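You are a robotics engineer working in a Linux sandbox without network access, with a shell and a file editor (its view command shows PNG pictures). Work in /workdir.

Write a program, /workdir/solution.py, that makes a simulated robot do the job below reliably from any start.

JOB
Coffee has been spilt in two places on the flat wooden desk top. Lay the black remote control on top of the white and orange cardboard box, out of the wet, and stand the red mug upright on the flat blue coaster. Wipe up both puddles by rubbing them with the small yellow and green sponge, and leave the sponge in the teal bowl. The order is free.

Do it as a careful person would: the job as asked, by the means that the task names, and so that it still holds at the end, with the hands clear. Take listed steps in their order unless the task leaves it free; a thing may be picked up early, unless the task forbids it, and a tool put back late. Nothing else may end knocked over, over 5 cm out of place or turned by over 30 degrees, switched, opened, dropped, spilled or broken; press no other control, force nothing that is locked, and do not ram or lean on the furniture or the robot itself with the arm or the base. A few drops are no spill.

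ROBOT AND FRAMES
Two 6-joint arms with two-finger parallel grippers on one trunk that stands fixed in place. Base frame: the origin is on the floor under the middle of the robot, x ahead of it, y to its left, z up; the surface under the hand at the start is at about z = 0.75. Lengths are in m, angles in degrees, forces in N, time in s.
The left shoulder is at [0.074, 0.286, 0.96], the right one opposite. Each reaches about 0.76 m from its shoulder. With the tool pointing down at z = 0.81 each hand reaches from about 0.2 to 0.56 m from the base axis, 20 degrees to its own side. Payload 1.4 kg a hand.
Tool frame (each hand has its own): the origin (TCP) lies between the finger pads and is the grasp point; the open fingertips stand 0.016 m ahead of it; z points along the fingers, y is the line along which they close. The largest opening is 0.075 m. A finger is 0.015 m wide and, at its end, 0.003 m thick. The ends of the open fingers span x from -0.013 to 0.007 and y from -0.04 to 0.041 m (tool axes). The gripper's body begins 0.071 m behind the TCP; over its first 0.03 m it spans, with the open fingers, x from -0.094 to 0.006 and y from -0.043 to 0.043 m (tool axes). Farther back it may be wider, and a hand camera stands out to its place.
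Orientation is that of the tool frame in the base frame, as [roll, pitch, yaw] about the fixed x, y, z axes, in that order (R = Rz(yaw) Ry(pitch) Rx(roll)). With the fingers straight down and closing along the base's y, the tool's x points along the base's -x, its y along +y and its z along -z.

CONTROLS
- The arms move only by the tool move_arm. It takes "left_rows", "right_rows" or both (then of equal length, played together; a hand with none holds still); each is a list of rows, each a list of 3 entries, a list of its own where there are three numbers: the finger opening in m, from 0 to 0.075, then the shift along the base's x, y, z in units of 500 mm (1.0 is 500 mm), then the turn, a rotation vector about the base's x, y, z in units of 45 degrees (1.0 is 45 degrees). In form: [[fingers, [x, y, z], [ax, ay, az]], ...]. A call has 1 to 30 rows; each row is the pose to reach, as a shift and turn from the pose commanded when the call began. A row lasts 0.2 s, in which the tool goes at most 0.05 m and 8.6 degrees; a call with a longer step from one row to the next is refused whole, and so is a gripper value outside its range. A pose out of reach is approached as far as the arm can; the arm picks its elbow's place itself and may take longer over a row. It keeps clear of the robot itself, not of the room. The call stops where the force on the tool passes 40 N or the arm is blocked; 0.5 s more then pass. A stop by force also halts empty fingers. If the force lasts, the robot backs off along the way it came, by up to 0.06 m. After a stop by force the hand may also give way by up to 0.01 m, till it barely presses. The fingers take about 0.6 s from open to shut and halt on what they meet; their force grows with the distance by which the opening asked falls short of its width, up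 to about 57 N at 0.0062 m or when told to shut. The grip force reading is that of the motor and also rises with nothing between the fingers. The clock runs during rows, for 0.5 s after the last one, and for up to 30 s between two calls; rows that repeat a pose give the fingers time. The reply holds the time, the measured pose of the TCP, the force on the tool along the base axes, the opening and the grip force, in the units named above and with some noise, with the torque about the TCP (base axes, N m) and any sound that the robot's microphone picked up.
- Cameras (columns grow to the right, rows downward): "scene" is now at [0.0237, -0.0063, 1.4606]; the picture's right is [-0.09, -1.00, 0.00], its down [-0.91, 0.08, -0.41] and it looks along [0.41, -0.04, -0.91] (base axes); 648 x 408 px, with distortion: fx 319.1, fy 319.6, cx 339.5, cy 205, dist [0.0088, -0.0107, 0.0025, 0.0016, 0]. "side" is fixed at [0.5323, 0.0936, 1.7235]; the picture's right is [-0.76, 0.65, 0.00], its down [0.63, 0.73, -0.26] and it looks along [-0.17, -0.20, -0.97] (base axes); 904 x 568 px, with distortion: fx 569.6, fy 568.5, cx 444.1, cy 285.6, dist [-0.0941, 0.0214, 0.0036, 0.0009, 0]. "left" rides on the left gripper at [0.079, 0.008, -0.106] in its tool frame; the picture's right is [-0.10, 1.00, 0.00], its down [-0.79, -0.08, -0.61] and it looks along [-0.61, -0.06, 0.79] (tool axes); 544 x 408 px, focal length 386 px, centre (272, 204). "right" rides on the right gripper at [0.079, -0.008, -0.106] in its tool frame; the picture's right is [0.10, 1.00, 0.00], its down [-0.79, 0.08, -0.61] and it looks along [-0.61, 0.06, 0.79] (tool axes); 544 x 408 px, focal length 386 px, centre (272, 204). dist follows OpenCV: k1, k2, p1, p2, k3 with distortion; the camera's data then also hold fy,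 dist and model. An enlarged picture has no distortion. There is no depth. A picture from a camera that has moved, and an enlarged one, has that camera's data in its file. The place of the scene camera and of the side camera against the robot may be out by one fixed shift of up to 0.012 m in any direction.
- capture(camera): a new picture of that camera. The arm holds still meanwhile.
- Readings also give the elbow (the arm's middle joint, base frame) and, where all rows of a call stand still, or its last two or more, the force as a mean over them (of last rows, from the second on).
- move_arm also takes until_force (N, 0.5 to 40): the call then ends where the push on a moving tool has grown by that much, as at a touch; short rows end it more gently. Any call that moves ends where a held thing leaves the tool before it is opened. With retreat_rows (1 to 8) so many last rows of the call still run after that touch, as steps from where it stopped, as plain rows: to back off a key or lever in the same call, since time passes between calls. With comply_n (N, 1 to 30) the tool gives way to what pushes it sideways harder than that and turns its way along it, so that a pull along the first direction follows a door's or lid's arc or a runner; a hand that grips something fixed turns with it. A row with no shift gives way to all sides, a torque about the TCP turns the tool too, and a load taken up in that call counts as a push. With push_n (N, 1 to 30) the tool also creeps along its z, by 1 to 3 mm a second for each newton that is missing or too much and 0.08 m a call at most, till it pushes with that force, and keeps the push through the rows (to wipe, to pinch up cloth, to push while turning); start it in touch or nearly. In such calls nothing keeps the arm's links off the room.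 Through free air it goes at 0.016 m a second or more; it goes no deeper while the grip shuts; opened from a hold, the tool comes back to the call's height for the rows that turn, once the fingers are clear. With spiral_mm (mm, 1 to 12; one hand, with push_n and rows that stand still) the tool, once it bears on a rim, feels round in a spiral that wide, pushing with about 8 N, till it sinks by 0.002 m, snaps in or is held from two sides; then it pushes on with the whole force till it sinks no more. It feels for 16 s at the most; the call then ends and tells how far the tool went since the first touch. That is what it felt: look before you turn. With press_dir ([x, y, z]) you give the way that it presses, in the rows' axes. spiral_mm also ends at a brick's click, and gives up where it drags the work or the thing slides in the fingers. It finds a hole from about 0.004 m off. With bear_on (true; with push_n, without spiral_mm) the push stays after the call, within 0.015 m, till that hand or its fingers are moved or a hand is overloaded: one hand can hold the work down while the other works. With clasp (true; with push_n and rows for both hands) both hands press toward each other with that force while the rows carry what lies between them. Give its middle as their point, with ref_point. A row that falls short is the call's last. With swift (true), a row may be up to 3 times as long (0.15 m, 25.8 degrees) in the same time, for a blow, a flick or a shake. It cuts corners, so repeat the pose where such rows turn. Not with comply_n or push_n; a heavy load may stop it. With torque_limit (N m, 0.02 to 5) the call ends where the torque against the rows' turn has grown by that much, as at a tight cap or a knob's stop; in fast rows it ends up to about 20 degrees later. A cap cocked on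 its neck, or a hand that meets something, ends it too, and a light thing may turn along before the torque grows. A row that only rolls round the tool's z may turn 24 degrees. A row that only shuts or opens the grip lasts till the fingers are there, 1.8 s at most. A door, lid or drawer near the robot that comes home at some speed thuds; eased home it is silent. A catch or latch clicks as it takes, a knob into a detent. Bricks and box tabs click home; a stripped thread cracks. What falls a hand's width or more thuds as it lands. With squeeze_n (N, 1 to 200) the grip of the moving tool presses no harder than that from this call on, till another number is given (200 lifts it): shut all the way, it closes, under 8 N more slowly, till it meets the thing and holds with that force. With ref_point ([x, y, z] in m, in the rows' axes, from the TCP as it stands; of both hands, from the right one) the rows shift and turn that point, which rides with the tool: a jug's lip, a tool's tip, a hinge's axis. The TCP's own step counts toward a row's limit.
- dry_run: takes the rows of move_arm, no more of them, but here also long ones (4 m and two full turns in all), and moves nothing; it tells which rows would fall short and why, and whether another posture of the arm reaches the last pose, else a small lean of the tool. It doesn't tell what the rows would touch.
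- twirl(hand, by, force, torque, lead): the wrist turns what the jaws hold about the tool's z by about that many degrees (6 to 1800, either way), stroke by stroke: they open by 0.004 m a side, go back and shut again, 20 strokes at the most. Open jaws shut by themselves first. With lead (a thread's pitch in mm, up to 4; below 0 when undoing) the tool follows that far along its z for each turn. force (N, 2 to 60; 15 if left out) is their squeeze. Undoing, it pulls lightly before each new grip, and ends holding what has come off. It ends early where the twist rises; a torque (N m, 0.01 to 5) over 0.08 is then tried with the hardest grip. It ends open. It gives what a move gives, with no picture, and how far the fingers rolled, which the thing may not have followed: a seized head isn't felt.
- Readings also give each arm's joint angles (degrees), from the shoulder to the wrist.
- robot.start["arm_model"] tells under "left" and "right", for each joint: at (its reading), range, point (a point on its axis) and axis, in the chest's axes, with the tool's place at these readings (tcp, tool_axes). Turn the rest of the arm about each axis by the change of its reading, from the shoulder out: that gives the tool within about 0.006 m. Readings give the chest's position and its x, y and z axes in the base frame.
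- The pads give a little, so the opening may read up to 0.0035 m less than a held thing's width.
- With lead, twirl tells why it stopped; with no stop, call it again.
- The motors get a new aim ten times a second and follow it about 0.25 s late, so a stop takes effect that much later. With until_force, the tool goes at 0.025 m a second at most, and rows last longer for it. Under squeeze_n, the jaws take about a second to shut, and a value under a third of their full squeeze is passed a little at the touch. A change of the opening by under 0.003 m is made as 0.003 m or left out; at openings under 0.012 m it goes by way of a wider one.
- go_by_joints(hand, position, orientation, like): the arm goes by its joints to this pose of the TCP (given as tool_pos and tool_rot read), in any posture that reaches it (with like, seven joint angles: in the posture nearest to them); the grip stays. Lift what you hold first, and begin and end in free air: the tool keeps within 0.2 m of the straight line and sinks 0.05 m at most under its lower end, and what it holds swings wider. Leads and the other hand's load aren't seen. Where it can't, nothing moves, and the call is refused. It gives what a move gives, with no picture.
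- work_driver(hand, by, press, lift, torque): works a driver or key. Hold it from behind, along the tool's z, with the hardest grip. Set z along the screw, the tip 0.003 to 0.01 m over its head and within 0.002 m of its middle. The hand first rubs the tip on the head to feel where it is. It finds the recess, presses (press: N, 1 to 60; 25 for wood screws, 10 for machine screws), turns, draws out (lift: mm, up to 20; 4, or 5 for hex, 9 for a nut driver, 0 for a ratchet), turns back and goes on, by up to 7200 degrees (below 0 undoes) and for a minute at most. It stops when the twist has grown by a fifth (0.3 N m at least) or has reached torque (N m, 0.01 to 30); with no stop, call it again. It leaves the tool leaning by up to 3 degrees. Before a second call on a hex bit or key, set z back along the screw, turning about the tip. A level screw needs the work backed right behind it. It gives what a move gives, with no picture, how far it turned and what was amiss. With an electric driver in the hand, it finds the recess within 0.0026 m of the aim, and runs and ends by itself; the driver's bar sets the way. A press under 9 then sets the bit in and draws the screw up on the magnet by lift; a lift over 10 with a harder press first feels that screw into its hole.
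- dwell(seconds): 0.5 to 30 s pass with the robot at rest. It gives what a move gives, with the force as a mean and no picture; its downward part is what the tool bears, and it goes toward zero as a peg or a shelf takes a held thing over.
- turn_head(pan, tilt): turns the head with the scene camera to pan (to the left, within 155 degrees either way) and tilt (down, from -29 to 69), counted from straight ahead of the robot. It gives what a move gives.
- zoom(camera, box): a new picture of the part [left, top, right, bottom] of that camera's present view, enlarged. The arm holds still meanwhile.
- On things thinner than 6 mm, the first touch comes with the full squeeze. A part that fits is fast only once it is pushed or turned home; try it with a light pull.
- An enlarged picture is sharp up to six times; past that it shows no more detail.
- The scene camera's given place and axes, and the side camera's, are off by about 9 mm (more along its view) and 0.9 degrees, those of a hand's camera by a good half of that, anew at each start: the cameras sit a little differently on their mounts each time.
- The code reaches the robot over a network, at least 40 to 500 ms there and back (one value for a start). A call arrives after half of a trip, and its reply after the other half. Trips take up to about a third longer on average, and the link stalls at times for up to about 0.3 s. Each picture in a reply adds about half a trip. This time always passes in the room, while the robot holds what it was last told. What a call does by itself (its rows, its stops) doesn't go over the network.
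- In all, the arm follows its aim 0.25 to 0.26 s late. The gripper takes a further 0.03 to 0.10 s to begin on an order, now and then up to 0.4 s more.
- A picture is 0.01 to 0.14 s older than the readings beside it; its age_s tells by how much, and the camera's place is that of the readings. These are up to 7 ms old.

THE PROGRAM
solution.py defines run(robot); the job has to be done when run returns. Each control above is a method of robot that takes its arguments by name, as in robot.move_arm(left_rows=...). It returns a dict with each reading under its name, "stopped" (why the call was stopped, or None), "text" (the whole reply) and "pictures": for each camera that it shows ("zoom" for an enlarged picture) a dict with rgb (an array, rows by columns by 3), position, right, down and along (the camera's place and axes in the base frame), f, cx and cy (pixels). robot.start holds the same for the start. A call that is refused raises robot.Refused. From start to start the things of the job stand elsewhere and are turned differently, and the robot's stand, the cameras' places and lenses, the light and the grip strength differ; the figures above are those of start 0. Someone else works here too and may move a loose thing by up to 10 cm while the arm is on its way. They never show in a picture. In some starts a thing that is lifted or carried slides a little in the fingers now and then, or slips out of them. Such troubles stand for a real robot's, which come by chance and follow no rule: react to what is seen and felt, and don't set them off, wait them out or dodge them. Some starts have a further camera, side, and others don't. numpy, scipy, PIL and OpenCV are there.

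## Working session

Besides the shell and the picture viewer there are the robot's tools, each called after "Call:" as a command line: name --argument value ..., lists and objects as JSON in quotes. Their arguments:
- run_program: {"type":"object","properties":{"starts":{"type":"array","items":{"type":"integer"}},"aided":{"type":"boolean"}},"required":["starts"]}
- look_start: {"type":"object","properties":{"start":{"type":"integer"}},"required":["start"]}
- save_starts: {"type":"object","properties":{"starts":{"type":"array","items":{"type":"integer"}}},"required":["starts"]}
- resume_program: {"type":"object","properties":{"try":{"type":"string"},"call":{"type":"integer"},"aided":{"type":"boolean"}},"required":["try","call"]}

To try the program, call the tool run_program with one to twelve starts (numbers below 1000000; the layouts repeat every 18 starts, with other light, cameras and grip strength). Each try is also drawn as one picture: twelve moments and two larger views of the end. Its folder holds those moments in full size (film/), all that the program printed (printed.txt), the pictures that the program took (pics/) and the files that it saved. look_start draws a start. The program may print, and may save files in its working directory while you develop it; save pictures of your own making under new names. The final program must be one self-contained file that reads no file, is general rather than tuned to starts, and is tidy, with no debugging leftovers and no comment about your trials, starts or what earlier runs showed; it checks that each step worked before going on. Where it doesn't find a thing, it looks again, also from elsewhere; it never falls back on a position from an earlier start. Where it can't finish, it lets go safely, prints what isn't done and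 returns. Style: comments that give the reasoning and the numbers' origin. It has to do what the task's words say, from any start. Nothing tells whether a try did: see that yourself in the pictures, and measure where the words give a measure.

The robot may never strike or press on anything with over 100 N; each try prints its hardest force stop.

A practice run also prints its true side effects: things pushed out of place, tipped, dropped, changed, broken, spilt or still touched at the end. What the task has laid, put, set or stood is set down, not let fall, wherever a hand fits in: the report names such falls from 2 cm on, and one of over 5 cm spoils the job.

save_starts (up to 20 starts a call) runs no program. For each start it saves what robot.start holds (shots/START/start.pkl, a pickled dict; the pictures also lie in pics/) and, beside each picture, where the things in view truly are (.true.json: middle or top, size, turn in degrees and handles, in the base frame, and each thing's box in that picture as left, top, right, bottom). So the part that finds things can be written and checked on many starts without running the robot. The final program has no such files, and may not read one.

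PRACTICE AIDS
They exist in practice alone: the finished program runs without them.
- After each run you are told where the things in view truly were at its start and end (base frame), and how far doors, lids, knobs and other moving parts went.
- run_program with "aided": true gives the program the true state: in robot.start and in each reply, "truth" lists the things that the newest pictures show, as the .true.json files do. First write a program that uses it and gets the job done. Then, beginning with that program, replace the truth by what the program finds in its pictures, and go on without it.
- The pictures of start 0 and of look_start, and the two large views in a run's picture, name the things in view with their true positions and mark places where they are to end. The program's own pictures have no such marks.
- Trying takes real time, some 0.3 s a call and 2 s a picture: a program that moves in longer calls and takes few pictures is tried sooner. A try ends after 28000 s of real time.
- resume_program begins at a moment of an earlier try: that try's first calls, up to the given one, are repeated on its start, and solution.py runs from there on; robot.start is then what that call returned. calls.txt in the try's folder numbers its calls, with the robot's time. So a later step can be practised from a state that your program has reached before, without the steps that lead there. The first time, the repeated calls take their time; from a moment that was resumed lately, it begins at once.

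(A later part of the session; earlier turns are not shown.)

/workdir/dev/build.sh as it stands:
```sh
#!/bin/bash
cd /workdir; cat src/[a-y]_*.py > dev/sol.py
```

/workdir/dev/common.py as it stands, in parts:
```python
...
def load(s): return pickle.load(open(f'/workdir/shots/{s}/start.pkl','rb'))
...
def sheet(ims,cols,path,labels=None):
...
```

```bash
cd /workdir; cat src/e_plan.py
```

```text
# ------------------------------------------------------------------------------ finding room

# A microphone hangs from a boom over the far left of the desk, at the height of the wrist. It is
# ahead of this point, to its left and above it: by up to 0.15 m, depending on where the robot stands.
MICROPHONE, MICROPHONE_SPREAD = np.array([0.47, 0.12, 1.05]), 0.15

# A hand first looks at a thing from where this point of the tool's axes lies 45 mm beyond the
# thing's near end: it then shows whole. The second look is from just over the grasp.
LOOK_AT = np.array([-0.035, 0.0, 0.13])
NEAR_LOOK = 0.040              # the fingertips are then still 17 mm above the thing


def holds_for(name, thing):
    """The ways to take a thing, each with what speaks against it (0 is best)."""
    shape = thing.shape
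    if name == "mug":
        # It is wider than the fingers open, so they pinch its wall just under the rim. The coaster
        # is only reached with the hand leaning far forward, which also keeps the wrist under the
        # microphone. Held by its left wall, the mug stays in view of the head.
        return [(Hold(name, shape, np.array([-0.003, -side * 0.037, 0.011 - shape.height]), yaw, tilt, 0.05),
                 abs(tilt - 56) / 100 + 0.3 * (side < 0))
                for side in (1, -1) for tilt in (56, 50, 42, 34) for yaw in range(0, 360, 10)]
    # The others are taken across. At a tilt of 25 the hand's camera sees them best.
    turns = list(itertools.product((0, 180), range(5, 45, 5)))
    if name == "sponge":
        # By its upper 23 mm, so that the fingertips stay clear while it rubs. Close to the
        # robot's platform there may only be room to take it beyond its middle.
        return [(Hold(name, shape, np.array([-beyond, 0.0, 0.023 - shape.height - TIP_DROP]), yaw, tilt, OPEN),
                 abs(tilt - 25) / 100 + 15 * beyond) for yaw, tilt in turns for beyond in (0.0, 0.02)]
    # The remote with the fingertips down on the desk. Where the box stands close by, the finger
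    # on that side comes down close to the remote, or short of its middle and so past the box's corner.
    return [(Hold(name, shape, np.array([short, 0.0, -TIP_DROP]), yaw, tilt, 0.066, aside),
             abs(tilt - 25) / 100 + 20 * abs(aside) + 120 * short ** 2)
            for yaw, tilt in turns for aside in (0.0, -0.008, 0.008) for short in (0.0, 0.025, 0.045)]


class Planner:
    """Rates poses of one arm among the things as they now stand, all in that arm's own readings."""

    def __init__(self, arm, desk, without=()):
        self.arm = arm
        without = set(without) | ({arm.load.name} if arm.load else set())
        self.obstacles = [thing.shifted(arm.offset) for name, thing in desk.things.items() if name not in without]
        # By dry_run, the robot refuses to come within 27 mm of its platform.
        self.obstacles.append(PLATFORM.shifted((0.027, 0.0, 0.02)))

    def room(self, pose, width, hold=None):
        """Least distance of the hand, and of what it holds, from the obstacles."""
        balls = np.vstack(self.arm.body(pose, width) + ((hold.thing_at(pose).balls(),) if hold else ()))
        return min((thing.gap(balls[:, :3]) - balls[:, 3]).min() for thing in self.obstacles)

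    def rate(self, pose, width, hold=None):
        """1 with 2 cm of room and 15 degrees to spare in every joint; under 0 it can't be done.

        The hand's model is generous, so up to 5 mm of overlap mean a brush at the worst.
        """
        reach = self.arm.posture(pose)[0] / 15
        return reach if reach < 0 else min(reach, (self.room(pose, width, hold) + 0.005) / 0.025, 1.0)

    def grasp_pose(self, hold, thing):
        heading = self.arm.facing(thing.foot, thing.yaw - hold.yaw)
        return hold.pose_for(thing.foot + hold.aside * along(heading + 90), heading)

    def rate_grasp(self, hold, thing):
        pose = self.grasp_pose(hold, thing)
        rating = self.rate(pose, hold.opening)
        if rating > 0 and thing.shape is MUG:
            rating = min(rating, thing.handle_gap(self.arm.body(pose, hold.opening)[0][:, :3]).min() / 0.02)
        return rating

    def look_pose(self, hold, thing):
        """A pose that looks at a thing from as steeply above as reach and room allow."""
        heading = self.grasp_pose(hold, thing).heading
        point = thing.foot + thing.shape.height / 2 * UP - max(thing.shape.length / 2 - 0.045, 0) * along(heading)
        poses = [Pose(point, heading, tilt) for tilt in (10, 20, 30, 40)]
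        return max((pose.shifted(-pose.axes @ LOOK_AT) for pose in poses),
                   key=lambda pose: min(self.rate(pose, hold.opening), 0.7) - 10 * self.overhead(pose) - pose.tilt / 500)

    def best_place(self, hold, foot, yaw=None):
        """The best way to set a held thing down at a place, lying about along yaw if given.

        Returns its rating, what speaks against it, and the pose (None if there is no way).
        """
        own = bearing(foot - self.arm.base)
        if yaw is None:
            headings = [(own + off, abs(off - 10) / 300) for off in range(-60, 61, 10)]
        else:
            headings = [(self.arm.facing(foot, yaw + end + off - hold.yaw), abs(off) / 70)
                        for end in (0, 180) for off in range(-30, 31, 10)]
        best = (-np.inf, 0.0, None)
        for heading, against in headings:
            pose = hold.pose_for(foot, heading)
            raised = pose.shifted(0.045 * UP)              # as when the hand comes and leaves
            rating = min(self.rate(pose, hold.opening, hold), self.arm.posture(raised)[0] / 8)
            against += 2 * self.overhead(raised)
            if rating > 0 and rating - against > best[0] - best[1]:
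                best = (rating, against, pose)
        return best

    def overhead(self, pose):
        """The risk, from 0 to 1, that the wrist meets the microphone."""
        balls = self.arm.posture(pose)[1]
        return np.clip((balls[:, :3] + balls[:, 3:] - MICROPHONE) / MICROPHONE_SPREAD, 0, 1).prod(axis=1).max()

    def raised(self, poses, margin):
        """The course with each pose as low as the things under it allow, and no slope over 45 degrees."""
        arm = self.arm
        heights = np.full(len(poses), min(poses[0].pos[2], poses[-1].pos[2]))
        heights[[0, -1]] = poses[0].pos[2], poses[-1].pos[2]
        for k, pose in enumerate(poses):
            while heights[k] < 1.02 and self.room(pose.at_height(heights[k]), arm.width, arm.load) < margin:
                heights[k] += 0.008
        way = np.cumsum([level_gap(a.pos, b.pos) for a, b in zip(poses[:1] + poses, poses)])
        heights = (heights - np.abs(way[:, None] - way)).max(axis=1)
        return [pose.at_height(z) for pose, z in zip(poses, heights)]

    def way_to(self, end, margin, pace):
        """A course to above the end: direct, or round by a point where that keeps off microphone and joint ends."""
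        arm, start = self.arm, self.arm.pose

        def rated(*corners):
            poses = [start]
            for corner in corners:
                poses += arm.course(poses[-1], corner, pace)
            poses = self.raised(poses, margin)
            risk = sum(self.overhead(pose) ** 2 + 0.1 * max(3 - arm.posture(pose)[0], 0) for pose in poses)
            return risk + 0.001 * len(poses), risk, poses

        options = [rated(end)]
        if options[0][1] > 0.001:
            ends = np.array([arm.polar(start), arm.polar(end)])
            for swing in np.linspace(ends[:, 0].min() - 15, ends[:, 0].max(), 5):
                for radius in (0.30, 0.43, 0.56):
                    via = arm.from_polar(swing, radius, 0.0, 0.0, 0.0).pos
                    before, after = level_gap(start.pos, via), level_gap(via, end.pos)
                    mix = (after * ends[0] + before * ends[1]) / (before + after)
                    options.append(rated(arm.from_polar(swing, radius, *mix[2:]), end))
        return min(options, key=lambda option: option[0])[2]

    def strokes(self, hold, wet):
        """Poses for rubbing a wet patch: from side to side, working back toward the robot.

        Pushed ahead, the sponge digs in, as the wrist gives way downward; sideways it slides.
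        It trails the aim by up to 15 mm, so its middle is sent right to the patch's sides.
        """
        middle = (wet.min(axis=0) + wet.max(axis=0)) / 2
        best = (-np.inf, None)
        for off in range(-60, 61, 15):
            heading = bearing(middle - self.arm.base) + off
            frame = turn(heading * UP)
            own = (wet - middle) @ frame
            low, high = own.min(axis=0), own.max(axis=0)
            ahead = (low[0] + high[0]) / 2 + max((high[0] - low[0]) / 2 - 0.025, 0.008) * np.linspace(1, -1, 7)
            sides = (low[1] + high[1]) / 2 + max((high[1] - low[1]) / 2 + 0.005, 0.028) * (-1.0) ** np.arange(7)
            poses, cut = [], 0.0
            for spot in np.c_[ahead, sides, np.zeros(7)] @ frame.T:
                # A stroke is cut short where it would come within 1 cm of something.
                for share in np.linspace(1, 0, 11):
                    pose = hold.pose_for(middle + share * spot, heading)
                    if self.rate(pose, self.arm.width, hold) > 0.6:
                        break
                poses.append(pose)
                cut += 1 - share
            rating = min(self.rate(pose, self.arm.width, hold) for pose in poses) - cut - abs(off) / 200
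            if rating > best[0]:
                best = (rating, poses)
        return best[1]
```

```bash
cd /workdir; cat src/f_job.py
```

```text
# ------------------------------------------------------------------------------ the job

SPONGE_SQUEEZE = 0.62          # share of its width that the sponge is squeezed to: about 8 N
# What the fingers read in a sound grip. The mug's wall is 4.5 mm thick, but a flat finger
# spans its curve, and the more so the deeper it reaches in.
GRIP_WIDTHS = {"mug": (0.0065, 0.015), "remote": (0.036, 0.047)}
# How far the hand is pressed on to set a thing down (m, see Arm.sink). The mug's 4 N make it hang
# some 20 mm below its aim, so the coaster bears most of them before the press comes up to zero.
PRESS = {"mug": -0.007, "remote": 0.003, "sponge": 0.005}


class Job:
    def __init__(self, robot):
        self.left, self.right = self.arms = [Arm(robot, side) for side in ("left", "right")]
        self.desk = Desk(robot, self.arms)
        self.seen = set()
        self.has_rubbed = self.dry = False
        for arm in self.arms:
            first = View(robot.start["pictures"][arm.side]), arm.pos, arm.axes
            self.clear_away(arm)
            arm.calibrate([first, (arm.take(), arm.pos, arm.axes)])
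        self.desk.calibrate()

    @staticmethod
    def parked(arm):
        """High up at its own side, where it is out of the head's view."""
        return Pose(np.array([0.24, 0.43 * arm.outward, 1.0]), 30 * arm.outward, 0.0)

    def planner(self, arm, *without):
        return Planner(arm, self.desk, without)

    def travel(self, arm, end):
        """Go to a pose clear of everything. A load goes gently and no higher than it must."""
        if not arm.load:
            arm.drop_trim()
        # Under the mug's weight the hand hangs up to 2 cm lower than it reads.
        margin = 0.03 if arm.load and arm.load.shape is MUG else 0.02
        pace = 0.02 if arm.load else 0.03
        way = self.planner(arm).way_to(end, margin, pace)
        arm.play(arm.course(arm.pose, way[0], pace) + way[1:] + arm.course(way[-1], end, pace))
        self.check_load(arm)

    def check_load(self, arm):
        if arm.load and not arm.holds():
            raise Setback(f"the {arm.load.name} has slipped out of the fingers")

    # -- taking and setting down

    def choose_hold(self, arm, name, places):
        """The hold that suits both the grasp and the places where the thing has to go: (planner, foot, yaw)."""
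        thing = self.desk.things[name].shifted(arm.offset)
        # What it lies on is not in the way: the open fingers fit onto the box and into the bowl.
        planner = self.planner(arm, name, *(base for base in ("box", "bowl") if self.rests_on(name, base)))
        rated = [(planner.rate_grasp(hold, thing),
                  against + 4 * planner.overhead(planner.grasp_pose(hold, thing).shifted(0.06 * UP)), hold)
                 for hold, against in holds_for(name, thing)]
        best, best_rating = None, -np.inf
        for grasp, against, hold in sorted(rated, key=lambda entry: entry[1] - entry[0]):
            if grasp > 0 and grasp - against > best_rating:
                ratings, drawbacks, _ = zip(*(there.best_place(hold, foot, yaw) for there, foot, yaw in places))
                rating = min(grasp, *ratings) - against - max(drawbacks)
                if rating > best_rating:
                    best, best_rating = hold, rating
        if best is None:
            raise Setback(f"there is no way to take the {name} where it has to go")
        return best

    def close_in(self, arm, hold):
        """Bring the open fingers round a thing, guided by the hand's camera."""
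        name = hold.name
        planner = self.planner(arm)
        thing = self.desk.things[name].shifted(arm.offset)
        level = self.desk.things[name].foot[2]
        arm.opening = hold.opening
        self.travel(arm, planner.look_pose(hold, thing))
        if self.desk.has_changed(arm):
            raise Setback("something has been moved")
        # Head and hand disagree by up to 3 cm sideways and 2 cm in height.
        view = arm.look()
        thing = search(view, thing, 0.036, [thing.yaw], 0.02)
        thing, lean = refine(view, thing, rise=0.012, lean=3.0, pivot=arm.pos)
        if thing.support < SURE or abs(thing.foot[2] - level) > 0.03:
            raise Setback(f"the {arm.side} hand doesn't find the {name}")
        arm.move(planner.grasp_pose(hold, thing).shifted(NEAR_LOOK * UP), 0.015)
        # From so near only part of the thing shows, so the first look's findings are kept to within 1 cm.
        view = arm.look(lean)
        thing = search(view, thing, 0.008, [thing.yaw], 0.008)
        thing = refine(view, thing, slack=0.005, twist=5.0, rise=0.005, lean=1.5, pivot=arm.pos)[0]
        if thing.support < SURE:
            raise Setback(f"the {name} isn't under the fingers")
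        arm.offset = thing.foot - self.desk.things[name].foot
        for other in self.arms:        # it is mostly the head's error, and so the best first guess for both
            other.offset = other.offset if other.offset.any() else arm.offset
        grasp = planner.grasp_pose(hold, thing)
        arm.move(grasp.at_height(arm.pose.pos[2]))
        # The remote is thinner than the camera's sense of height is good, so the fingertips feel for the desk.
        floor = grasp.pos[2] - (0.012 if name == "remote" else 0.0)
        if arm.sink(floor, 0.005, 0.008) and arm.pos[2] > grasp.pos[2] + 0.012:
            raise Setback(f"the {arm.side} hand has met something on its way down")

    def take(self, arm, hold):
        """Grip a thing and lift it."""
        self.close_in(arm, hold)
        arm.set_opening(SPONGE_SQUEEZE * hold.shape.width if hold.name == "sponge" else 0.0)
        least, most = GRIP_WIDTHS.get(hold.name, (arm.opening - 0.005, arm.opening + 0.005))
        if hold.shape is MUG and arm.holds() and arm.width < least + 0.0005:   # only the tips have it: go deeper
            arm.set_opening(hold.opening)
            arm.sink(arm.pos[2] - 0.005, 0.005, 0.005)
            arm.set_opening(0.0)
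        if not (arm.holds() and least < arm.width < most):
            raise Setback(f"the fingers didn't close properly on the {hold.name}")
        arm.load, arm.taken_from = hold, self.desk.things.pop(hold.name)
        arm.drop_trim()
        arm.move(replace(arm.pose, pos=arm.pos + 0.045 * UP), 0.012)
        arm.make_up()
        self.check_load(arm)

    def sight_load(self, arm, z):
        """Once the held thing bears on a level, the head sees exactly where it is. Put the offset right by that.

        Returns the correction. The readings are within 2 cm, and a fit of a thing so largely
        hidden is only trusted with half of what shows borne out.
        """
        carried = arm.carried()
        guess = replace(carried, foot=np.r_[carried.foot[:2], z])
        view = self.desk.picture(guess.foot + 0.03 * UP, 0.14)
        view.reveal(guess.shape.looks, "blue", "teal")
        fit = seek(view, guess, 0.02, 0.0)
        correction = (guess.foot - fit.foot) * (fit.support > 0.48 and level_gap(guess.foot, fit.foot) < 0.026)
        arm.offset = arm.offset + correction
        return correction

    def set_on(self, arm, name, rise):
        """Set the held thing down on another, so high above that one's foot, and let go once it sits right."""
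        desk, load = self.desk, arm.load
        desk.survey()
        for attempt in range(5):
            base = desk.place_of(name)
            goal = base.foot + rise * UP
            down = self.planner(arm, name).best_place(load, goal + arm.offset,
                                                      base.yaw if load.shape is REMOTE else None)[2]
            if down is None:
                raise Setback(f"the {name} is out of reach")
            hover = down.shifted((base.top - goal[2] + 0.04) * UP)
            self.travel(arm, hover)
            if desk.has_changed(arm):
                continue
            bears = arm.sink(down.pos[2] - 0.03, PRESS[load.name] + 0.001 * attempt, 0.005)
            self.check_load(arm)
            if bears and not desk.has_changed(arm):
                # Heights read true within 15 mm. If it is higher, it has caught on the bowl's rim or on the box.
                caught = arm.carried().foot[2] > goal[2] + 0.02
                if load.shape is MUG or (caught and load.shape is not REMOTE):
                    self.sight_load(arm, arm.carried().foot[2] if caught else goal[2])
                # The coaster is only 16 mm wider than the mug's foot; box and bowl leave more play.
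                play = (0.008 if load.shape is MUG else 0.012) + 0.002 * attempt
                if not caught and level_gap(arm.carried().foot, goal) < play:
                    return self.let_go(arm)
            arm.move(arm.pose.at_height(hover.pos[2]), 0.015)
        raise Setback(f"the {load.name} doesn't come to sit on the {name}")

    def let_go(self, arm):
        """Open the fingers and draw them out, up and back along their own slant."""
        arm.relax(0.004)
        self.desk.things[arm.load.name] = arm.carried()
        arm.set_opening(arm.load.opening)
        arm.load = None
        arm.move(arm.pose.shifted(0.045 * UP - 0.015 * along(arm.pose.heading)), 0.015)

    def put_aside(self, arm):
        """Set the held thing down on the free place nearest to where it was taken."""
        arm.move(arm.pose.shifted(0.04 * UP), 0.015)
        self.desk.survey()
        planner = self.planner(arm)
        grid = np.arange(-0.12, 0.121, 0.02)
        home = np.r_[arm.taken_from.foot[:2], MAT_Z] + arm.offset
        for shift in sorted((np.array([x, y, 0.0]) for x in grid if x > -0.03 for y in grid), key=np.linalg.norm):
            rating, _, down = planner.best_place(arm.load, home + shift)
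            if rating > 0.3:
                self.travel(arm, down.shifted(0.04 * UP))
                return
        raise Setback(f"there is no free place for the {arm.load.name}")

    def clear_away(self, arm):
        """Bring a hand from wherever it is back to its side, empty."""
        parked = self.parked(arm)
        for attempt in range(4):
            try:
                if arm.load and arm.holds():
                    if attempt < 2:    # after that, wherever it is will have to do
                        self.put_aside(arm)
                    arm.sink(DESK_Z - 0.03 - arm.load.foot[2], PRESS[arm.load.name] + 0.003, 0.005)
                    self.let_go(arm)
                arm.load = None
                if np.linalg.norm(arm.pos - parked.pos) > 0.03:
                    arm.drop_trim()
                    if arm.opening < arm.width + 0.003 and arm.holds():
                        arm.set_opening(min(arm.width + 0.035, OPEN))
                    # At this height the fingers pass over a mug, wherever it may have got to.
                    arm.move(arm.pose.at_height(max(arm.pose.pos[2], 0.885)), 0.025)
                    arm.opening = OPEN
                    self.travel(arm, parked)
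                    arm.check_aim()
                return
            except Setback as setback:
                print(f"While clearing the {arm.side} hand away: {setback}.")

    # -- the steps

    def move_onto(self, name, base_name):
        arm, base = self.left, self.desk.things[base_name]
        goal = base.foot + base.shape.height * UP + arm.offset
        place = self.planner(arm, name, base_name), goal, base.yaw if name == "remote" else None
        self.take(arm, self.choose_hold(arm, name, [place]))
        # Under a load the hand reaches this much farther out than it reads.
        arm.offset = arm.offset - 0.006 * along(bearing(goal - arm.base))
        self.set_on(arm, base_name, base.shape.height)

    def use_sponge(self):
        arm, desk = self.right, self.desk
        # The strokes reach up to 4 cm beyond a puddle's middle.
        places = [puddle.mean(axis=0) for puddle in desk.puddles]
        places = [place + 0.04 * along(bearing(place - arm.base)) for place in places]
        places.append(desk.things["bowl"].foot)
        planner = self.planner(arm, *desk.things)
        self.take(arm, self.choose_hold(arm, "sponge", [(planner, place + arm.offset, None) for place in places]))
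        if not self.dry:
            self.wipe_up(arm)
        self.set_on(arm, "bowl", SPONGE_IN_BOWL)

    def wipe_up(self, arm):
        """Rub wherever the head sees coffee, until it sees none."""
        # From here the hand hides neither the puddles nor the bowl.
        aside = arm.load.pose_for(np.array([0.33, -0.36, DESK_Z + 0.07]), -10.0)
        for rounds_left in range(6, -1, -1):
            self.travel(arm, aside)
            self.desk.survey()
            patches = self.desk.puddles
            if self.has_rubbed:
                patches = [patch for patch in map(self.desk.still_wet, patches) if len(patch)]
            self.dry = not patches
            if self.dry or not rounds_left:
                return
            self.has_rubbed = True
            # The farthest comes last: from there the offset holds best for the bowl.
            for patch in sorted(patches, key=lambda patch: patch[:, 0].mean()):
                self.rub(arm, patch + arm.offset)

    def rub(self, arm, wet):
        poses = self.planner(arm).strokes(arm.load, wet)
        level = poses[0].pos[2]
        self.travel(arm, poses[0].shifted(0.035 * UP))
        arm.drop_trim()
        arm.sink(level - 0.02, 0.003, 0.004)
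        level = arm.pose.pos[2]
        correction = self.sight_load(arm, DESK_Z)
        for pose in poses:
            arm.move(pose.shifted(correction).at_height(level), 0.016)
            self.check_load(arm)
            if level_gap(arm.pos, arm.pose.pos) > 0.028:   # it sticks: press less
                level += 0.003
        arm.move(replace(arm.pose, pos=arm.pos + 0.04 * UP), 0.015)

    # -- what is left to do

    def missing(self):
        """The things of the job that the latest survey didn't show. The coaster may hide under the mug."""
        return NAMES - self.seen - {"wallet"} - ({"coaster"} if self.rests_on("mug", "coaster") else set())

    def outlooks(self):
        """Pictures of the desk, one after the other as they are asked for, and whether each is the head's."""
        yield self.desk.overview(), True
        for side in (0.3, -0.3):       # farther to each side
            yield self.desk.picture(np.array([0.42, side, DESK_Z]), 0.24), True
        for arm in self.arms:          # from the side and high up, a hand sees behind the box and the mug
            try:
                self.travel(arm, Pose(np.array([0.32, 0.38 * arm.outward, 0.98]), -40 * arm.outward, 0.0))
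            except Setback as setback:
                print(f"While looking round: {setback}.")
            view = arm.look()
            self.clear_away(arm)
            yield view, False

    def look_over(self):
        """Survey the desk, and look from elsewhere for what doesn't show."""
        desk, self.seen = self.desk, set()
        for view, by_head in self.outlooks():
            self.seen |= desk.survey(view, self.missing() if self.seen else NAMES, by_head)
            if not self.has_rubbed:    # later on, a smear could pass for a puddle
                desk.find_puddles(view)
            if not self.missing() and (self.has_rubbed or len(desk.puddles) == 2):
                return

    def rests_on(self, name, base, margin=0.0):
        """Whether a thing was just seen on another, with its middle at least a margin inside that one's edge."""
        things = self.desk.things
        return (name in self.seen and {name, base} <= set(things) and things[base].covers(things[name].foot, margin)
                and (base == "bowl" or things[name].foot[2] > things[base].top - 0.003))

    def undone(self):
        """The steps that the latest survey shows not to be done: (words, things needed, action).

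        The margins are the radius of the mug's foot and half the width of remote and sponge.
        """
        steps = []
        if not self.rests_on("mug", "coaster", 0.033):
            steps.append(("standing the mug on the coaster", {"mug", "coaster"},
                          lambda: self.move_onto("mug", "coaster")))
        if not self.rests_on("remote", "box", 0.020):
            steps.append(("laying the remote on the box", {"remote", "box"},
                          lambda: self.move_onto("remote", "box")))
        if not self.dry or not self.rests_on("sponge", "bowl", 0.032):
            steps.append(("leaving the sponge in the bowl" if self.dry else "wiping up the coffee",
                          {"sponge", "bowl"}, self.use_sponge))
        return steps

    def work(self):
        tries = Counter()
        while True:
            self.look_over()
            steps = [step for step in self.undone() if step[1] <= self.seen and tries[step[0]] < 6]
            if not steps:
                return
            words, _, action = steps[0]
            tries[words] += 1
            try:
                action()
            except Setback as setback:
                print(f"While {words}: {setback}.")
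            for arm in self.arms:
                self.clear_away(arm)


def run(robot):
    job = Job(robot)
    job.work()
    left = [words for words, _, _ in job.undone()]
    if len(job.desk.puddles) < 2:
        left.append("finding both puddles")
    print("Not done: " + "; ".join(left) + "." if left else "All is done.")
```

```bash
cd /workdir; bash dev/build.sh; cat dev/t22.py; cat dev/tl.py; cat dev/mk.sh; cat dev/z_dev.py; ls runs | tail -30
```

```text
"""the new survey, run in the shadow of logged runs: reports changes and wrong places"""
from replay import *
import io,contextlib,copy
N=module('/workdir/dev/sol.py')
for run in sys.argv[1:]:
    out=[]; cnt=[0]
    def hook(S,R):
        D=N.Desk.__new__(N.Desk); D.things={}; g=S.Desk.survey; st={'base':None,'load':None}
        def conv(t): return N.Thing(next(getattr(N,n) for n in('MUG','REMOTE','SPONGE') if getattr(S,n) is t.shape),t.foot,t.yaw)
        def survey(self,view=None,names=S.NAMES,*aa):
            view=view or self.overview(); v=N.View.__new__(N.View); v.__dict__.update(view.__dict__); v.hidden=view.hidden.copy(); D.arms=self.arms
            load=[a.load.name for a in self.arms if a.load]
            if load: D.things.pop(load[0],None); st['load']=load[0]
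            elif st['load']:
                if st['load'] in self.things: D.things[st['load']]=conv(self.things[st['load']])
                st['load']=None
            before=dict(D.things); seen=D.survey(v,names); T=truth_at(R.L,R.i); cnt[0]+=1
            err={k:(D.things[k].foot-true_thing(N,T,k).foot) for k in D.things if k!='wallet'}
            if st['base'] is None: st['base']=np.median(list(err.values()),axis=0)*(1,1,0)
            bad={k:((e-st['base'])*1000).round().astype(int).tolist() for k,e in err.items() if np.linalg.norm(e-st['base'])>.012}
            ch={k:('gone' if k not in D.things else round(N.level_gap(w.foot,D.things[k].foot)*1000)) for k,w in before.items() if k not in D.things or N.level_gap(w.foot,D.things[k].foot)>.012}
            parked=min(a.pos[2] for a in self.arms)>.97
            if bad or ch or (parked and len(seen)<7): out.append(f"{run} {R.i} {'parked' if parked else ''} miss {N.NAMES-seen} changed {ch} bad {bad}")
            return g(self,view,names,*aa)
        S.Desk.survey=survey
    with contextlib.redirect_stdout(io.StringIO()): replay(run,hook=hook)
    print('\n'.join(out+[f'{run} {cnt[0]} surveys']),flush=True)
import sys; from common import *
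run=sys.argv[1]; L=pickle.load(open(f'/workdir/runs/{run}/log.pkl','rb')); a=int(sys.argv[2]); b=int(sys.argv[3])
aim={s:np.array(L[0][2][s+'_tool_pos']) for s in('left','right')}; last={}
short={'mug':'mug','remote control':'rem','sponge':'spo','thermal box':'box','printed coaster':'coa','food bowl':'bowl','leather wallet':'wal'}
for i,(n,k,r) in enumerate(L):
    out=''
    if n=='move_arm':
        s='left' if 'left_rows' in k else 'right'; rows=k[s+'_rows']; p=np.array(r[s+'_tool_pos']); aim[s]=aim[s]+0.5*np.array(rows[-1][1])
        R=Rot.from_euler('xyz',r[s+'_tool_rot'],degrees=True).as_matrix()
        out=f"{r['time']:.0f}s {s[0]} n{len(rows)} {p.round(3)} lag{((p-aim[s])*1000).round().astype(int)} h{np.degrees(np.arctan2(R[1,1],R[0,1]))-90:.0f} t{np.degrees(np.arccos(-R[2,2])):.0f} w{r[s+'_width']*1000:.1f} g{r[s+'_gripper_force']:.0f} F{np.round(r[s+'_force']).astype(int)} {(r['stopped'] or '')[:60]}"
        ex=[l for l in r['text'].split('\n') if not l.startswith(('left','right','chest','head','time','stopped'))]
        if ex: out+=str(ex)
        if r['stopped']: aim[s]=p
    elif n in('capture','zoom'): out=n[0]+':'+k['camera']
    else: out=n
    for t in (r.get('truth') or []) if isinstance(r,dict) else []:
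        if t['name'] in short:
            v=(tuple(t['centre']),t.get('yaw'),t.get('tilt'))
            if last.get(t['name'])!=v: out+=f" {short[t['name']]}{list(v[0])},{v[1]},{v[2]}"; last[t['name']]=v
    if a<=i<=b: print(i,out)
#!/bin/bash
cd /workdir; bash dev/build.sh; cat dev/sol.py dev/rec.py dev/z_dev.py > solution.py; python3 -m py_compile solution.py; date


_run=run
def run(robot):
    robot=Rec(robot)
    try: _run(robot)
    finally: robot.save()
014_start40
014_start45
014_start52
014_start53
014_start57
015_start21
015_start23
015_start24
015_start27
015_start29
015_start34
015_start38
015_start40
015_start41
015_start43
015_start46
015_start52
016_start43
019_start201
019_start204
019_start205
019_start206
019_start208
019_start209
019_start211
019_start212
019_start215
019_start217
019_start225
019_start46
```

```bash
cd /workdir; timeout 560 python dev/t22.py 019_start209 019_start215 2>&1 | tail -60
```

```text
019_start209 23 surveys
019_start215 25 surveys
```

```bash
cd /workdir; python dev/tl.py 019_start206 95 200 | cut -c1-220
```

```text
95 139s l n1 [0.39  0.198 0.84 ] lag[-1  1  2] h4 t36 w42.1 g55 F[ 0 -1  5]  rem[0.386, 0.203, 0.823],-89.0,1
96 140s l n1 [0.391 0.197 0.839] lag[1 1 7] h4 t37 w41.9 g53 F[-1 -1  6]  rem[0.387, 0.203, 0.823],-89.0,1
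97 141s l n1 [0.393 0.197 0.839] lag[ 5  0 11] h4 t38 w41.9 g54 F[-1  0  8]  rem[0.389, 0.203, 0.823],-89.0,1
98 z:scene
99 144s l n1 [0.398 0.197 0.84 ] lag[6 0 5] h4 t37 w41.6 g54 F[-6  2  2]  rem[0.394, 0.202, 0.824],-88.0,1
100 146s l n2 [0.396 0.197 0.839] lag[3 0 4] h4 t36 w65.8 g0 F[-2  1  1]  rem[0.394, 0.202, 0.823],-88.0,0
101 148s l n4 [0.376 0.198 0.874] lag[-2  2 -6] h4 t34 w65.8 g0 F[ 1  1 -3] 
102 149s l n1 [0.377 0.197 0.879] lag[-1  2 -6] h4 t34 w65.8 g0 F[ 0  1 -2] 
103 152s l n12 [0.239 0.43  0.999] lag[-1  0 -1] h30 t0 w74.7 g0 F[-2 -4 -4] 
104 z:scene
105 160s r n20 [ 0.335 -0.282  0.896] lag[-2 -2  0] h88 t10 w75.0 g0 F[-3 -2 -1] 
106 z:scene
107 c:right
108 165s r n7 [ 0.346 -0.212  0.821] lag[ 4 -2  3] h89 t25 w75.0 g0 F[-4  0  2] 
109 c:right
110 166s r n1 [ 0.343 -0.206  0.82 ] lag[ 2 -1  2] h89 t25 w75.0 g0 F[1 0 1] 
111 167s r n1 [ 0.341 -0.205  0.813] lag[ 3 -2  3] h89 t25 w75.0 g0 F[ 0 -1  2] 
112 168s r n1 [ 0.34  -0.205  0.805] lag[ 2 -2  3] h89 t25 w75.0 g0 F[0 0 2] 
113 169s r n1 [ 0.341 -0.205  0.797] lag[ 3 -2  3] h89 t25 w75.0 g0 F[1 0 3] 
114 170s r n1 [ 0.34  -0.204  0.789] lag[ 3 -1  3] h89 t25 w75.0 g0 F[ 1 -1  2] 
115 171s r n1 [ 0.34  -0.205  0.781] lag[ 3 -1  3] h89 t25 w75.0 g0 F[-2  0  4] 
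116 172s r n1 [ 0.34  -0.204  0.778] lag[ 3 -1  3] h89 t25 w75.0 g0 F[0 0 3] 
117 174s r n2 [ 0.341 -0.204  0.778] lag[3 0 3] h89 t25 w40.0 g8 F[ 0 -1  2]  spo[0.342, -0.21, 0.766],None,None
118 176s r n4 [ 0.338 -0.205  0.819] lag[-3 -1 -4] h89 t25 w39.8 g7 F[ 0  0 -4]  spo[0.338, -0.211, 0.803],None,None
119 176s r n1 [ 0.342 -0.204  0.823] lag[-2 -2 -4] h89 t25 w49.7 g5 F[ 5  0 -2]  spo[0.342, -0.21, 0.808],None,None
120 181s r n19 [ 0.334 -0.357  0.849] lag[ 0  2 -1] h-9 t25 w39.8 g7 F[0 0 0]  spo[0.329, -0.353, 0.831],None,None
121 z:scene
122 188s r n18 [ 0.311 -0.06   0.818] lag[ 0 -2  0] h52 t26 w39.8 g6 F[ 0 -1 -1]  spo[0.313, -0.072, 0.799],None,None
123 189s r n1 [ 0.307 -0.057  0.814] lag[3 2 5] h52 t26 w39.8 g6 F[ 1 -1  2]  spo[0.309, -0.069, 0.796],None,None
124 190s r n1 [ 0.306 -0.06   0.809] lag[1 2 4] h52 t26 w39.8 g6 F[0 1 2]  spo[0.307, -0.071, 0.791],None,None
125 191s r n1 [ 0.307 -0.059  0.804] lag[0 2 3] h52 t26 w39.8 g7 F[ 0 -1  2]  spo[0.308, -0.071, 0.786],None,None
126 192s r n1 [ 0.308 -0.059  0.801] lag[1 2 3] h52 t26 w39.8 g6 F[0 0 1]  spo[0.309, -0.07, 0.783],None,None
127 193s r n1 [ 0.307 -0.06   0.797] lag[0 2 4] h52 t26 w39.8 g7 F[-2  1  2]  spo[0.308, -0.071, 0.779],None,None
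128 194s r n1 [ 0.307 -0.059  0.793] lag[0 2 4] h52 t26 w39.8 g6 F[0 1 3]  spo[0.308, -0.071, 0.775],None,None
129 195s r n1 [ 0.308 -0.06   0.789] lag[0 2 4] h52 t26 w39.8 g7 F[1 3 0]  spo[0.308, -0.071, 0.771],None,None
130 196s r n1 [ 0.309 -0.06   0.785] lag[1 3 4] h52 t26 w39.8 g6 F[-1  0  2]  spo[0.309, -0.07, 0.768],None,None
131 197s r n1 [ 0.308 -0.059  0.783] lag[2 3 6] h52 t26 w40.0 g7 F[-1  0  5]  spo[0.31, -0.07, 0.767],None,None
132 198s r n1 [ 0.309 -0.059  0.781] lag[3 4 8] h52 t26 w40.0 g8 F[-1  0  5] 
133 199s r n1 [ 0.309 -0.059  0.779] lag[ 5  5 10] h52 t27 w40.0 g8 F[-2  1  6]  spo[0.31, -0.07, 0.766],None,None
134 z:scene
135 201s r n1 [ 0.308 -0.056  0.778] lag[4 1 9] h52 t26 w40.0 g8 F[-2 -5  6] 
136 203s r n6 [ 0.363 -0.096  0.778] lag[-2 14  8] h53 t28 w40.0 g8 F[-5  0  4]  spo[0.361, -0.101, 0.766],None,None
137 205s r n6 [ 0.322 -0.06   0.779] lag[22  4 10] h51 t29 w40.0 g7 F[ 6 -1  2]  spo[0.327, -0.074, 0.766],None,None
138 207s r n6 [ 0.361 -0.101  0.778] lag[ 1 15  9] h53 t28 w40.0 g7 F[-5  0  5]  spo[0.359, -0.106, 0.766],None,None
139 209s r n6 [ 0.317 -0.065  0.779] lag[22  5 10] h51 t29 w40.0 g7 F[5 0 2]  spo[0.323, -0.079, 0.766],None,None
140 211s r n6 [ 0.356 -0.107  0.778] lag[ 0 15  9] h53 t28 w40.0 g8 F[-5  2  4]  spo[0.354, -0.112, 0.766],None,None
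141 213s r n6 [ 0.312 -0.071  0.779] lag[22  5 10] h51 t29 w40.0 g7 F[5 0 2]  spo[0.318, -0.085, 0.767],None,None
142 215s r n4 [ 0.306 -0.078  0.814] lag[-3 -3 -5] h52 t24 w39.8 g6 F[ 0  2 -3]  spo[0.306, -0.089, 0.796],None,None
143 218s r n14 [ 0.528 -0.109  0.816] lag[1 3 3] h18 t26 w39.8 g6 F[4 4 0]  spo[0.524, -0.113, 0.798],None,None
144 220s r n1 [ 0.531 -0.105  0.812] lag[-1  1  2] h18 t25 w39.8 g6 F[-10  -4   0]  spo[0.528, -0.111, 0.794],None,None
145 220s r n1 [ 0.533 -0.106  0.811] lag[2 2 6] h18 t26 w39.8 g6 F[1 0 2]  spo[0.529, -0.111, 0.793],None,None
146 222s r n1 [ 0.528 -0.108  0.804] lag[0 2 2] h18 t25 w39.8 g6 F[-4 -3  2]  spo[0.525, -0.113, 0.786],None,None
147 223s r n1 [ 0.529 -0.108  0.802] lag[-1  1  4] h18 t25 w39.8 g6 F[-3 -1  2]  spo[0.526, -0.113, 0.784],None,None
148 224s r n1 [ 0.529 -0.108  0.796] lag[-2  1  3] h18 t25 w39.8 g7 F[-4 -1  2]  spo[0.526, -0.113, 0.779],None,None
149 225s r n1 [ 0.53  -0.108  0.791] lag[-3  0  2] h18 t25 w39.8 g7 F[-6 -2  0]  spo[0.526, -0.113, 0.774],None,None
150 226s r n1 [ 0.53  -0.107  0.787] lag[-2  0  2] h18 t25 w39.8 g6 F[-4 -2  1]  spo[0.527, -0.112, 0.77],None,None
151 227s r n1 [ 0.533 -0.107  0.787] lag[0 1 5] h18 t26 w39.8 g7 F[-4 -2  1]  spo[0.529, -0.111, 0.77],None,None
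152 228s r n1 [ 0.533 -0.106  0.785] lag[3 2 8] h18 t26 w39.8 g7 F[4 1 2]  spo[0.53, -0.111, 0.768],None,None
153 229s r n1 [ 0.533 -0.106  0.781] lag[7 3 8] h18 t26 w40.0 g7 F[4 2 3]  spo[0.53, -0.111, 0.767],None,None
154 230s r n1 [ 0.533 -0.106  0.779] lag[10  5 10] h18 t27 w40.0 g8 F[5 2 3]  spo[0.53, -0.111, 0.766],None,None
155 231s r n1 [ 0.533 -0.106  0.778] lag[13  6 13] h18 t28 w40.0 g8 F[4 2 4] 
156 z:scene
157 232s r n1 [ 0.533 -0.108  0.778] lag[10  9 13] h18 t28 w40.0 g8 F[1 3 4] 
158 234s r n6 [ 0.554 -0.176  0.778] lag[11 21 13] h19 t29 w40.0 g8 F[2 4 3]  spo[0.55, -0.173, 0.766],None,None
159 236s r n6 [ 0.536 -0.131  0.778] lag[ 22 -11  13] h16 t29 w40.0 g7 F[ 6 -1  3]  spo[0.535, -0.141, 0.766],None,None
160 238s r n6 [ 0.547 -0.179  0.778] lag[13 20 13] h19 t29 w40.0 g8 F[6 5 1]  spo[0.543, -0.177, 0.766],None,None
161 240s r n6 [ 0.527 -0.133  0.778] lag[ 23 -11  13] h16 t29 w40.0 g7 F[ 5 -2  3]  spo[0.527, -0.144, 0.766],None,None
162 242s r n6 [ 0.537 -0.182  0.778] lag[12 20 13] h19 t29 w40.0 g8 F[4 5 1]  spo[0.533, -0.18, 0.766],None,None
163 244s r n6 [ 0.52  -0.136  0.778] lag[ 24 -11  13] h16 t29 w40.0 g8 F[ 3 -3  2]  spo[0.52, -0.147, 0.766],None,None
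164 246s r n4 [ 0.506 -0.141  0.808] lag[ -4  -1 -10] h17 t24 w39.8 g6 F[-1  1 -3]  spo[0.502, -0.146, 0.79],None,None
165 251s r n17 [ 0.322 -0.365  0.844] lag[ 1  0 -1] h-10 t25 w39.8 g7 F[6 1 0]  spo[0.317, -0.361, 0.827],None,None
166 z:scene
167 z:scene spo[0.317, -0.361, 0.826],None,None
168 z:scene
169 z:scene
170 259s r n8 [ 0.429 -0.357  0.86 ] lag[-1 -1  1] h2 t26 w39.8 g7 F[-4  0  0]  spo[0.425, -0.356, 0.843],None,None
171 z:scene
172 262s r n1 [ 0.435 -0.349  0.854] lag[-3  0  0] h2 t25 w39.8 g6 F[-8  1  0]  spo[0.43, -0.349, 0.838],None,None
173 263s r n1 [ 0.438 -0.35   0.849] lag[-4  0  0] h2 t25 w39.8 g6 F[-4  0  0]  spo[0.434, -0.349, 0.832],None,None
174 264s r n1 [ 0.44  -0.351  0.846] lag[-3  0  1] h2 t25 w39.8 g7 F[-4  1  0]  spo[0.436, -0.349, 0.829],None,None
175 265s r n1 [ 0.444 -0.351  0.844] lag[1 0 5] h2 t25 w39.8 g6 F[1 0 2]  spo[0.44, -0.35, 0.827],None,None
176 266s r n1 [ 0.44  -0.35   0.838] lag[2 0 4] h2 t25 w39.8 g7 F[ 2 -1  0]  spo[0.435, -0.349, 0.821],None,None
177 267s r n1 [ 0.44  -0.351  0.834] lag[2 0 5] h2 t25 w39.8 g7 F[0 0 1]  spo[0.435, -0.349, 0.817],None,None
178 268s r n1 [ 0.439 -0.35   0.828] lag[1 0 4] h2 t25 w39.8 g6 F[0 0 2]  spo[0.435, -0.349, 0.811],None,None
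179 270s r n1 [ 0.44  -0.351  0.823] lag[2 0 4] h2 t25 w39.8 g7 F[0 0 2]  spo[0.436, -0.349, 0.807],None,None
180 270s r n1 [ 0.44  -0.351  0.819] lag[2 0 5] h2 t25 w39.8 g6 F[ 4 -1  1]  spo[0.435, -0.349, 0.802],None,None
181 272s r n1 [ 0.44  -0.351  0.814] lag[3 0 5] h2 t26 w39.8 g7 F[0 0 3]  spo[0.436, -0.349, 0.798],None,None
182 273s r n1 [ 0.44  -0.351  0.809] lag[ 3 -1  5] h2 t26 w39.8 g7 F[0 0 1]  spo[0.436, -0.349, 0.793],None,None
183 274s r n1 [ 0.44  -0.351  0.804] lag[ 4 -1  5] h2 t26 w39.8 g7 F[0 0 2]  spo[0.436, -0.35, 0.788],None,None
184 275s r n1 [ 0.441 -0.35   0.8  ] lag[5 0 5] h2 t26 w39.8 g6 F[-1  0  2]  spo[0.437, -0.35, 0.784],None,None
185 276s r n1 [ 0.44  -0.351  0.796] lag[ 6 -1  7] h2 t26 w39.8 g7 F[0 0 2]  spo[0.437, -0.35, 0.782],None,None
186 277s r n1 [ 0.44  -0.351  0.792] lag[ 7 -1  8] h2 t26 w39.8 g7 F[1 0 4]  spo[0.436, -0.35, 0.778],None,None
187 278s r n1 [ 0.441 -0.352  0.787] lag[ 8 -2  8] h2 t27 w39.8 g7 F[ 0 -1  3]  spo[0.437, -0.351, 0.774],None,None
188 279s r n1 [ 0.441 -0.351  0.785] lag[ 9 -3 11] h2 t27 w39.8 g7 F[0 0 4]  spo[0.437, -0.351, 0.773],None,None
189 280s r n1 [ 0.442 -0.352  0.782] lag[11 -4 13] h2 t27 w40.0 g8 F[ 0 -1  5]  spo[0.438, -0.351, 0.772],None,None
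190 z:scene
191 283s r n1 [ 0.443 -0.352  0.784] lag[ 1 -1  5] h2 t26 w40.0 g7 F[-4  1  3] 
192 285s r n2 [ 0.443 -0.353  0.784] lag[ 2 -2  6] h2 t26 w75.0 g0 F[ 0 -1 -1]  spo[0.437, -0.354, 0.777],None,None
193 286s r n4 [ 0.43  -0.352  0.822] lag[ 3  0 -1] h2 t25 w75.0 g0 F[ 4  1 -2]  spo[0.432, -0.356, 0.797],None,None
194 288s r n3 [ 0.424 -0.352  0.88 ] lag[-2  1 -6] h2 t24 w75.0 g0 F[ 0  2 -4]  spo[0.417, -0.365, 0.791],None,None
195 291s r n10 [ 0.24  -0.428  0.996] lag[ 1  2 -4] h-29 t1 w75.0 g0 F[ 1  0 -2] 
196 z:scene
```

```bash
cd /workdir; cat dev/common.py | head -60; ls runs/019_start206 runs/019_start206/pics | head -80
```

```text
import pickle, json, glob, os, numpy as np, cv2
def load(s): return pickle.load(open(f'/workdir/shots/{s}/start.pkl','rb'))
def truth(s):
    T={}
    for f in glob.glob(f'/workdir/shots/{s}/pics/*.true.json'):
        for t in json.load(open(f))['things']: T.setdefault(t['name'],t)
    return T
def sheet(ims,cols,path,labels=None):
    h=max(i.shape[0] for i in ims); w=max(i.shape[1] for i in ims)
    rows=(len(ims)+cols-1)//cols
    out=np.zeros((rows*h,cols*w,3),np.uint8)
    for k,i in enumerate(ims):
        i=np.ascontiguousarray(i).copy()
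        if labels: cv2.putText(i,str(labels[k]),(4,18),0,0.6,(255,255,0),2)
        r,c=divmod(k,cols); out[r*h:r*h+i.shape[0],c*w:c*w+i.shape[1]]=i
    cv2.imwrite(path,out[...,::-1])
from scipy.spatial.transform import Rotation as Rot
from scipy.optimize import least_squares
np.set_printoptions(precision=4,suppress=True,linewidth=170)
def cam(p):
    K=np.array([[p['f'],0,p['cx']],[0,p.get('fy',p['f']),p['cy']],[0,0,1.]])
    return K,np.array(p.get('dist',np.zeros(5)),float),Rot.from_matrix(np.array([p['right'],p['down'],p['along']]).T).as_matrix(),np.array(p['position'],float)
def ray(p,uv):
    K,D,R,c=cam(p); n=cv2.undistortPoints(np.array(uv,float).reshape(-1,1,2),K,D).reshape(-1,2)
    return c,np.c_[n,np.ones(len(n))]@R.T
def proj(p,X,R=None,c=None):
    K,D,R0,c0=cam(p); R=R0 if R is None else R; c=c0 if c is None else c
    return cv2.projectPoints((np.array(X,float).reshape(-1,3)-c)@R,np.zeros(3),np.zeros(3),K,D)[0].reshape(-1,2)
def true_thing(S,T,name):
    key={'mug':'mug','coaster':'printed coaster','box':'thermal box','remote':'remote control','bowl':'food bowl','sponge':'sponge'}[name]
    t=T[key]; c=np.array(t['centre'],float); shape=getattr(S,name.upper())
    if name=='sponge':
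        k=np.array(t['corners'])[:,:2]; e=[k[1]-k[0],k[2]-k[1]]; e=max(e,key=np.linalg.norm)
        return S.Thing(shape,np.r_[c[:2],c[2]-0.016],S.bearing(e))
    yaw=t['yaw']+(90 if name=='remote' else 0); c[2]=t['foot_top_z'][0]
    if name=='mug': c=c-0.019*S.along(yaw)
    return S.Thing(shape,c,yaw)
def draw(S,view,things,im=None,lean=None,pivot=None,col=(255,0,255)):
    im=(255*(view.rgb/255.)**0.7).astype(np.uint8) if im is None else im
    for t in things:
        P=S.outline(view,t)[0]
        if t.shape is S.MUG: P=np.vstack([P,t.handle()])
        if lean is not None: P=(P-pivot)@S.turn(lean)+pivot
        for q in view.project(P):
            if np.abs(q).max()<5000: cv2.circle(im,(int(round(q[0])),int(round(q[1]))),1,col,-1)
    return im
runs/019_start206:
calls.txt
film
film.png
log.pkl
pics
printed.txt
solution.py

runs/019_start206/pics:
000_left.json
000_left.png
000_right.json
000_right.png
000_scene.json
000_scene.png
000_side.json
000_side.png
002_scene.json
002_scene.png
006_left.json
006_left.png
009_right.json
009_right.png
011_zoom.json
011_zoom.png
012_zoom.json
012_zoom.png
015_zoom.json
015_zoom.png
016_left.json
016_left.png
019_left.json
019_left.png
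033_zoom.json
033_zoom.png
036_zoom.json
036_zoom.png
048_zoom.json
048_zoom.png
049_zoom.json
049_zoom.png
053_zoom.json
053_zoom.png
066_zoom.json
066_zoom.png
067_zoom.json
067_zoom.png
077_zoom.json
077_zoom.png
081_zoom.json
081_zoom.png
082_left.json
082_left.png
085_left.json
085_left.png
099_zoom.json
099_zoom.png
102_zoom.json
102_zoom.png
120_zoom.json
120_zoom.png
127_zoom.json
127_zoom.png
130_zoom.json
130_zoom.png
131_right.json
131_right.png
133_right.json
133_right.png
147_zoom.json
147_zoom.png
161_zoom.json
161_zoom.png
186_zoom.json
186_zoom.png
197_zoom.json
197_zoom.png
198_zoom.json
198_zoom.png
```

```bash
cd /workdir; cat > dev/pp.py <<'E'
import sys; from common import *
run=sys.argv[1]; L=pickle.load(open(f'/workdir/runs/{run}/log.pkl','rb'))
ims=[];lab=[]
for c in map(int,sys.argv[2:]):
    r=L[c][2]; p=list(r['pictures'].values())[0]; im=p['rgb']
    if not isinstance(im,np.ndarray): im=cv2.imdecode(np.frombuffer(im,np.uint8),1)[...,::-1]
    ims.append(cv2.resize(im,(600,int(600*im.shape[0]/im.shape[1])))); lab.append(c)
sheet(ims,3,'/workdir/dev/a.png',lab)
E
cat dev/rec.py; cat dev/replay.py | head -50; cd dev; python pp.py 019_start206 107 109 121 134 156 166 && echo ok
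```

```text
# ---- development only
import pickle
class Rec:
    def __init__(s,robot): s._r=robot; s.start=robot.start; s.Refused=robot.Refused; s.log=[('start',{},robot.start)]
    def __getattr__(s,name):
        f=getattr(s._r,name)
        def call(**kw):
            r=f(**kw); s.log.append((name,kw,r))
            if r.get('stopped'): print('  STOP',r['time'],r['stopped'][:70])
            return r
        return call
    def note(s,*a): s.log.append(('note',{},a))
    def save(s): pickle.dump(s.log,open('log.pkl','wb'))
def true_thing(T,name):
    key={'mug':'mug','coaster':'printed coaster','box':'thermal box','remote':'remote control','bowl':'food bowl','sponge':'sponge'}[name]
    t=[t for t in T if t['name']==key][0]; c=np.array(t['centre'],float); shape=globals()[name.upper()]
    if name=='sponge':
        k=np.array(t['corners'])[:,:2]; e=[k[1]-k[0],k[2]-k[1]]; e=max(e,key=np.linalg.norm)
        return Thing(shape,np.r_[c[:2],c[2]-0.016],bearing(e))
    yaw=t['yaw']+(90 if name=='remote' else 0); c[2]=t['foot_top_z'][0]
    if name=='mug': c=c-0.019*along(yaw)
    return Thing(shape,c,yaw)
def mm(v): return np.round(np.array(v)*1000,1)
"""replay RUN: runs the run's own solution.py against its log; records every refine() result"""
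import sys,types; from common import *
class Done(Exception): pass
class Fake:
    class Refused(Exception): pass
    def __init__(s,L,stop): s.L=[e for e in L]; s.i=0; s.start=L[0][2]; s.stop=stop
    def __getattr__(s,name):
        def call(**kw):
            s.i+=1
            while s.i<len(s.L) and s.L[s.i][0]=='note': s.i+=1
            if s.i>=len(s.L) or s.i>s.stop: raise Done()
            n,k,r=s.L[s.i]
            if n!=name: print('diverged at',s.i,n,name); raise Done()
            return r
        return call
def module(path):
    S=types.ModuleType('S'); sys.modules['S']=S; exec(compile(open(path).read(),path,'exec'),S.__dict__); return S
def replay(run,stop=9999,path=None,hook=None):
    L=pickle.load(open(f'/workdir/runs/{run}/log.pkl','rb'))
    S=module(path or f'/workdir/runs/{run}/solution.py'); R=Fake(L,stop); fits=[]
    f0=S.refine
    def refine(view,guess,*a,**k):
        out=f0(view,guess,*a,**k); fits.append((R.i,view,guess,k,out)); return out
    S.refine=refine
    if hook: hook(S,R)
    job=S.Job.__new__(S.Job)
    try: job.__init__(R); job.work()
    except (Done,S.Setback): pass
    return S,L,job,fits
def truth_at(L,i):
    T={}
    for n,k,r in L[:i+1]:
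        if isinstance(r,dict):
            for t in r.get('truth') or []: T[t['name']]=t
    return T
ok
```

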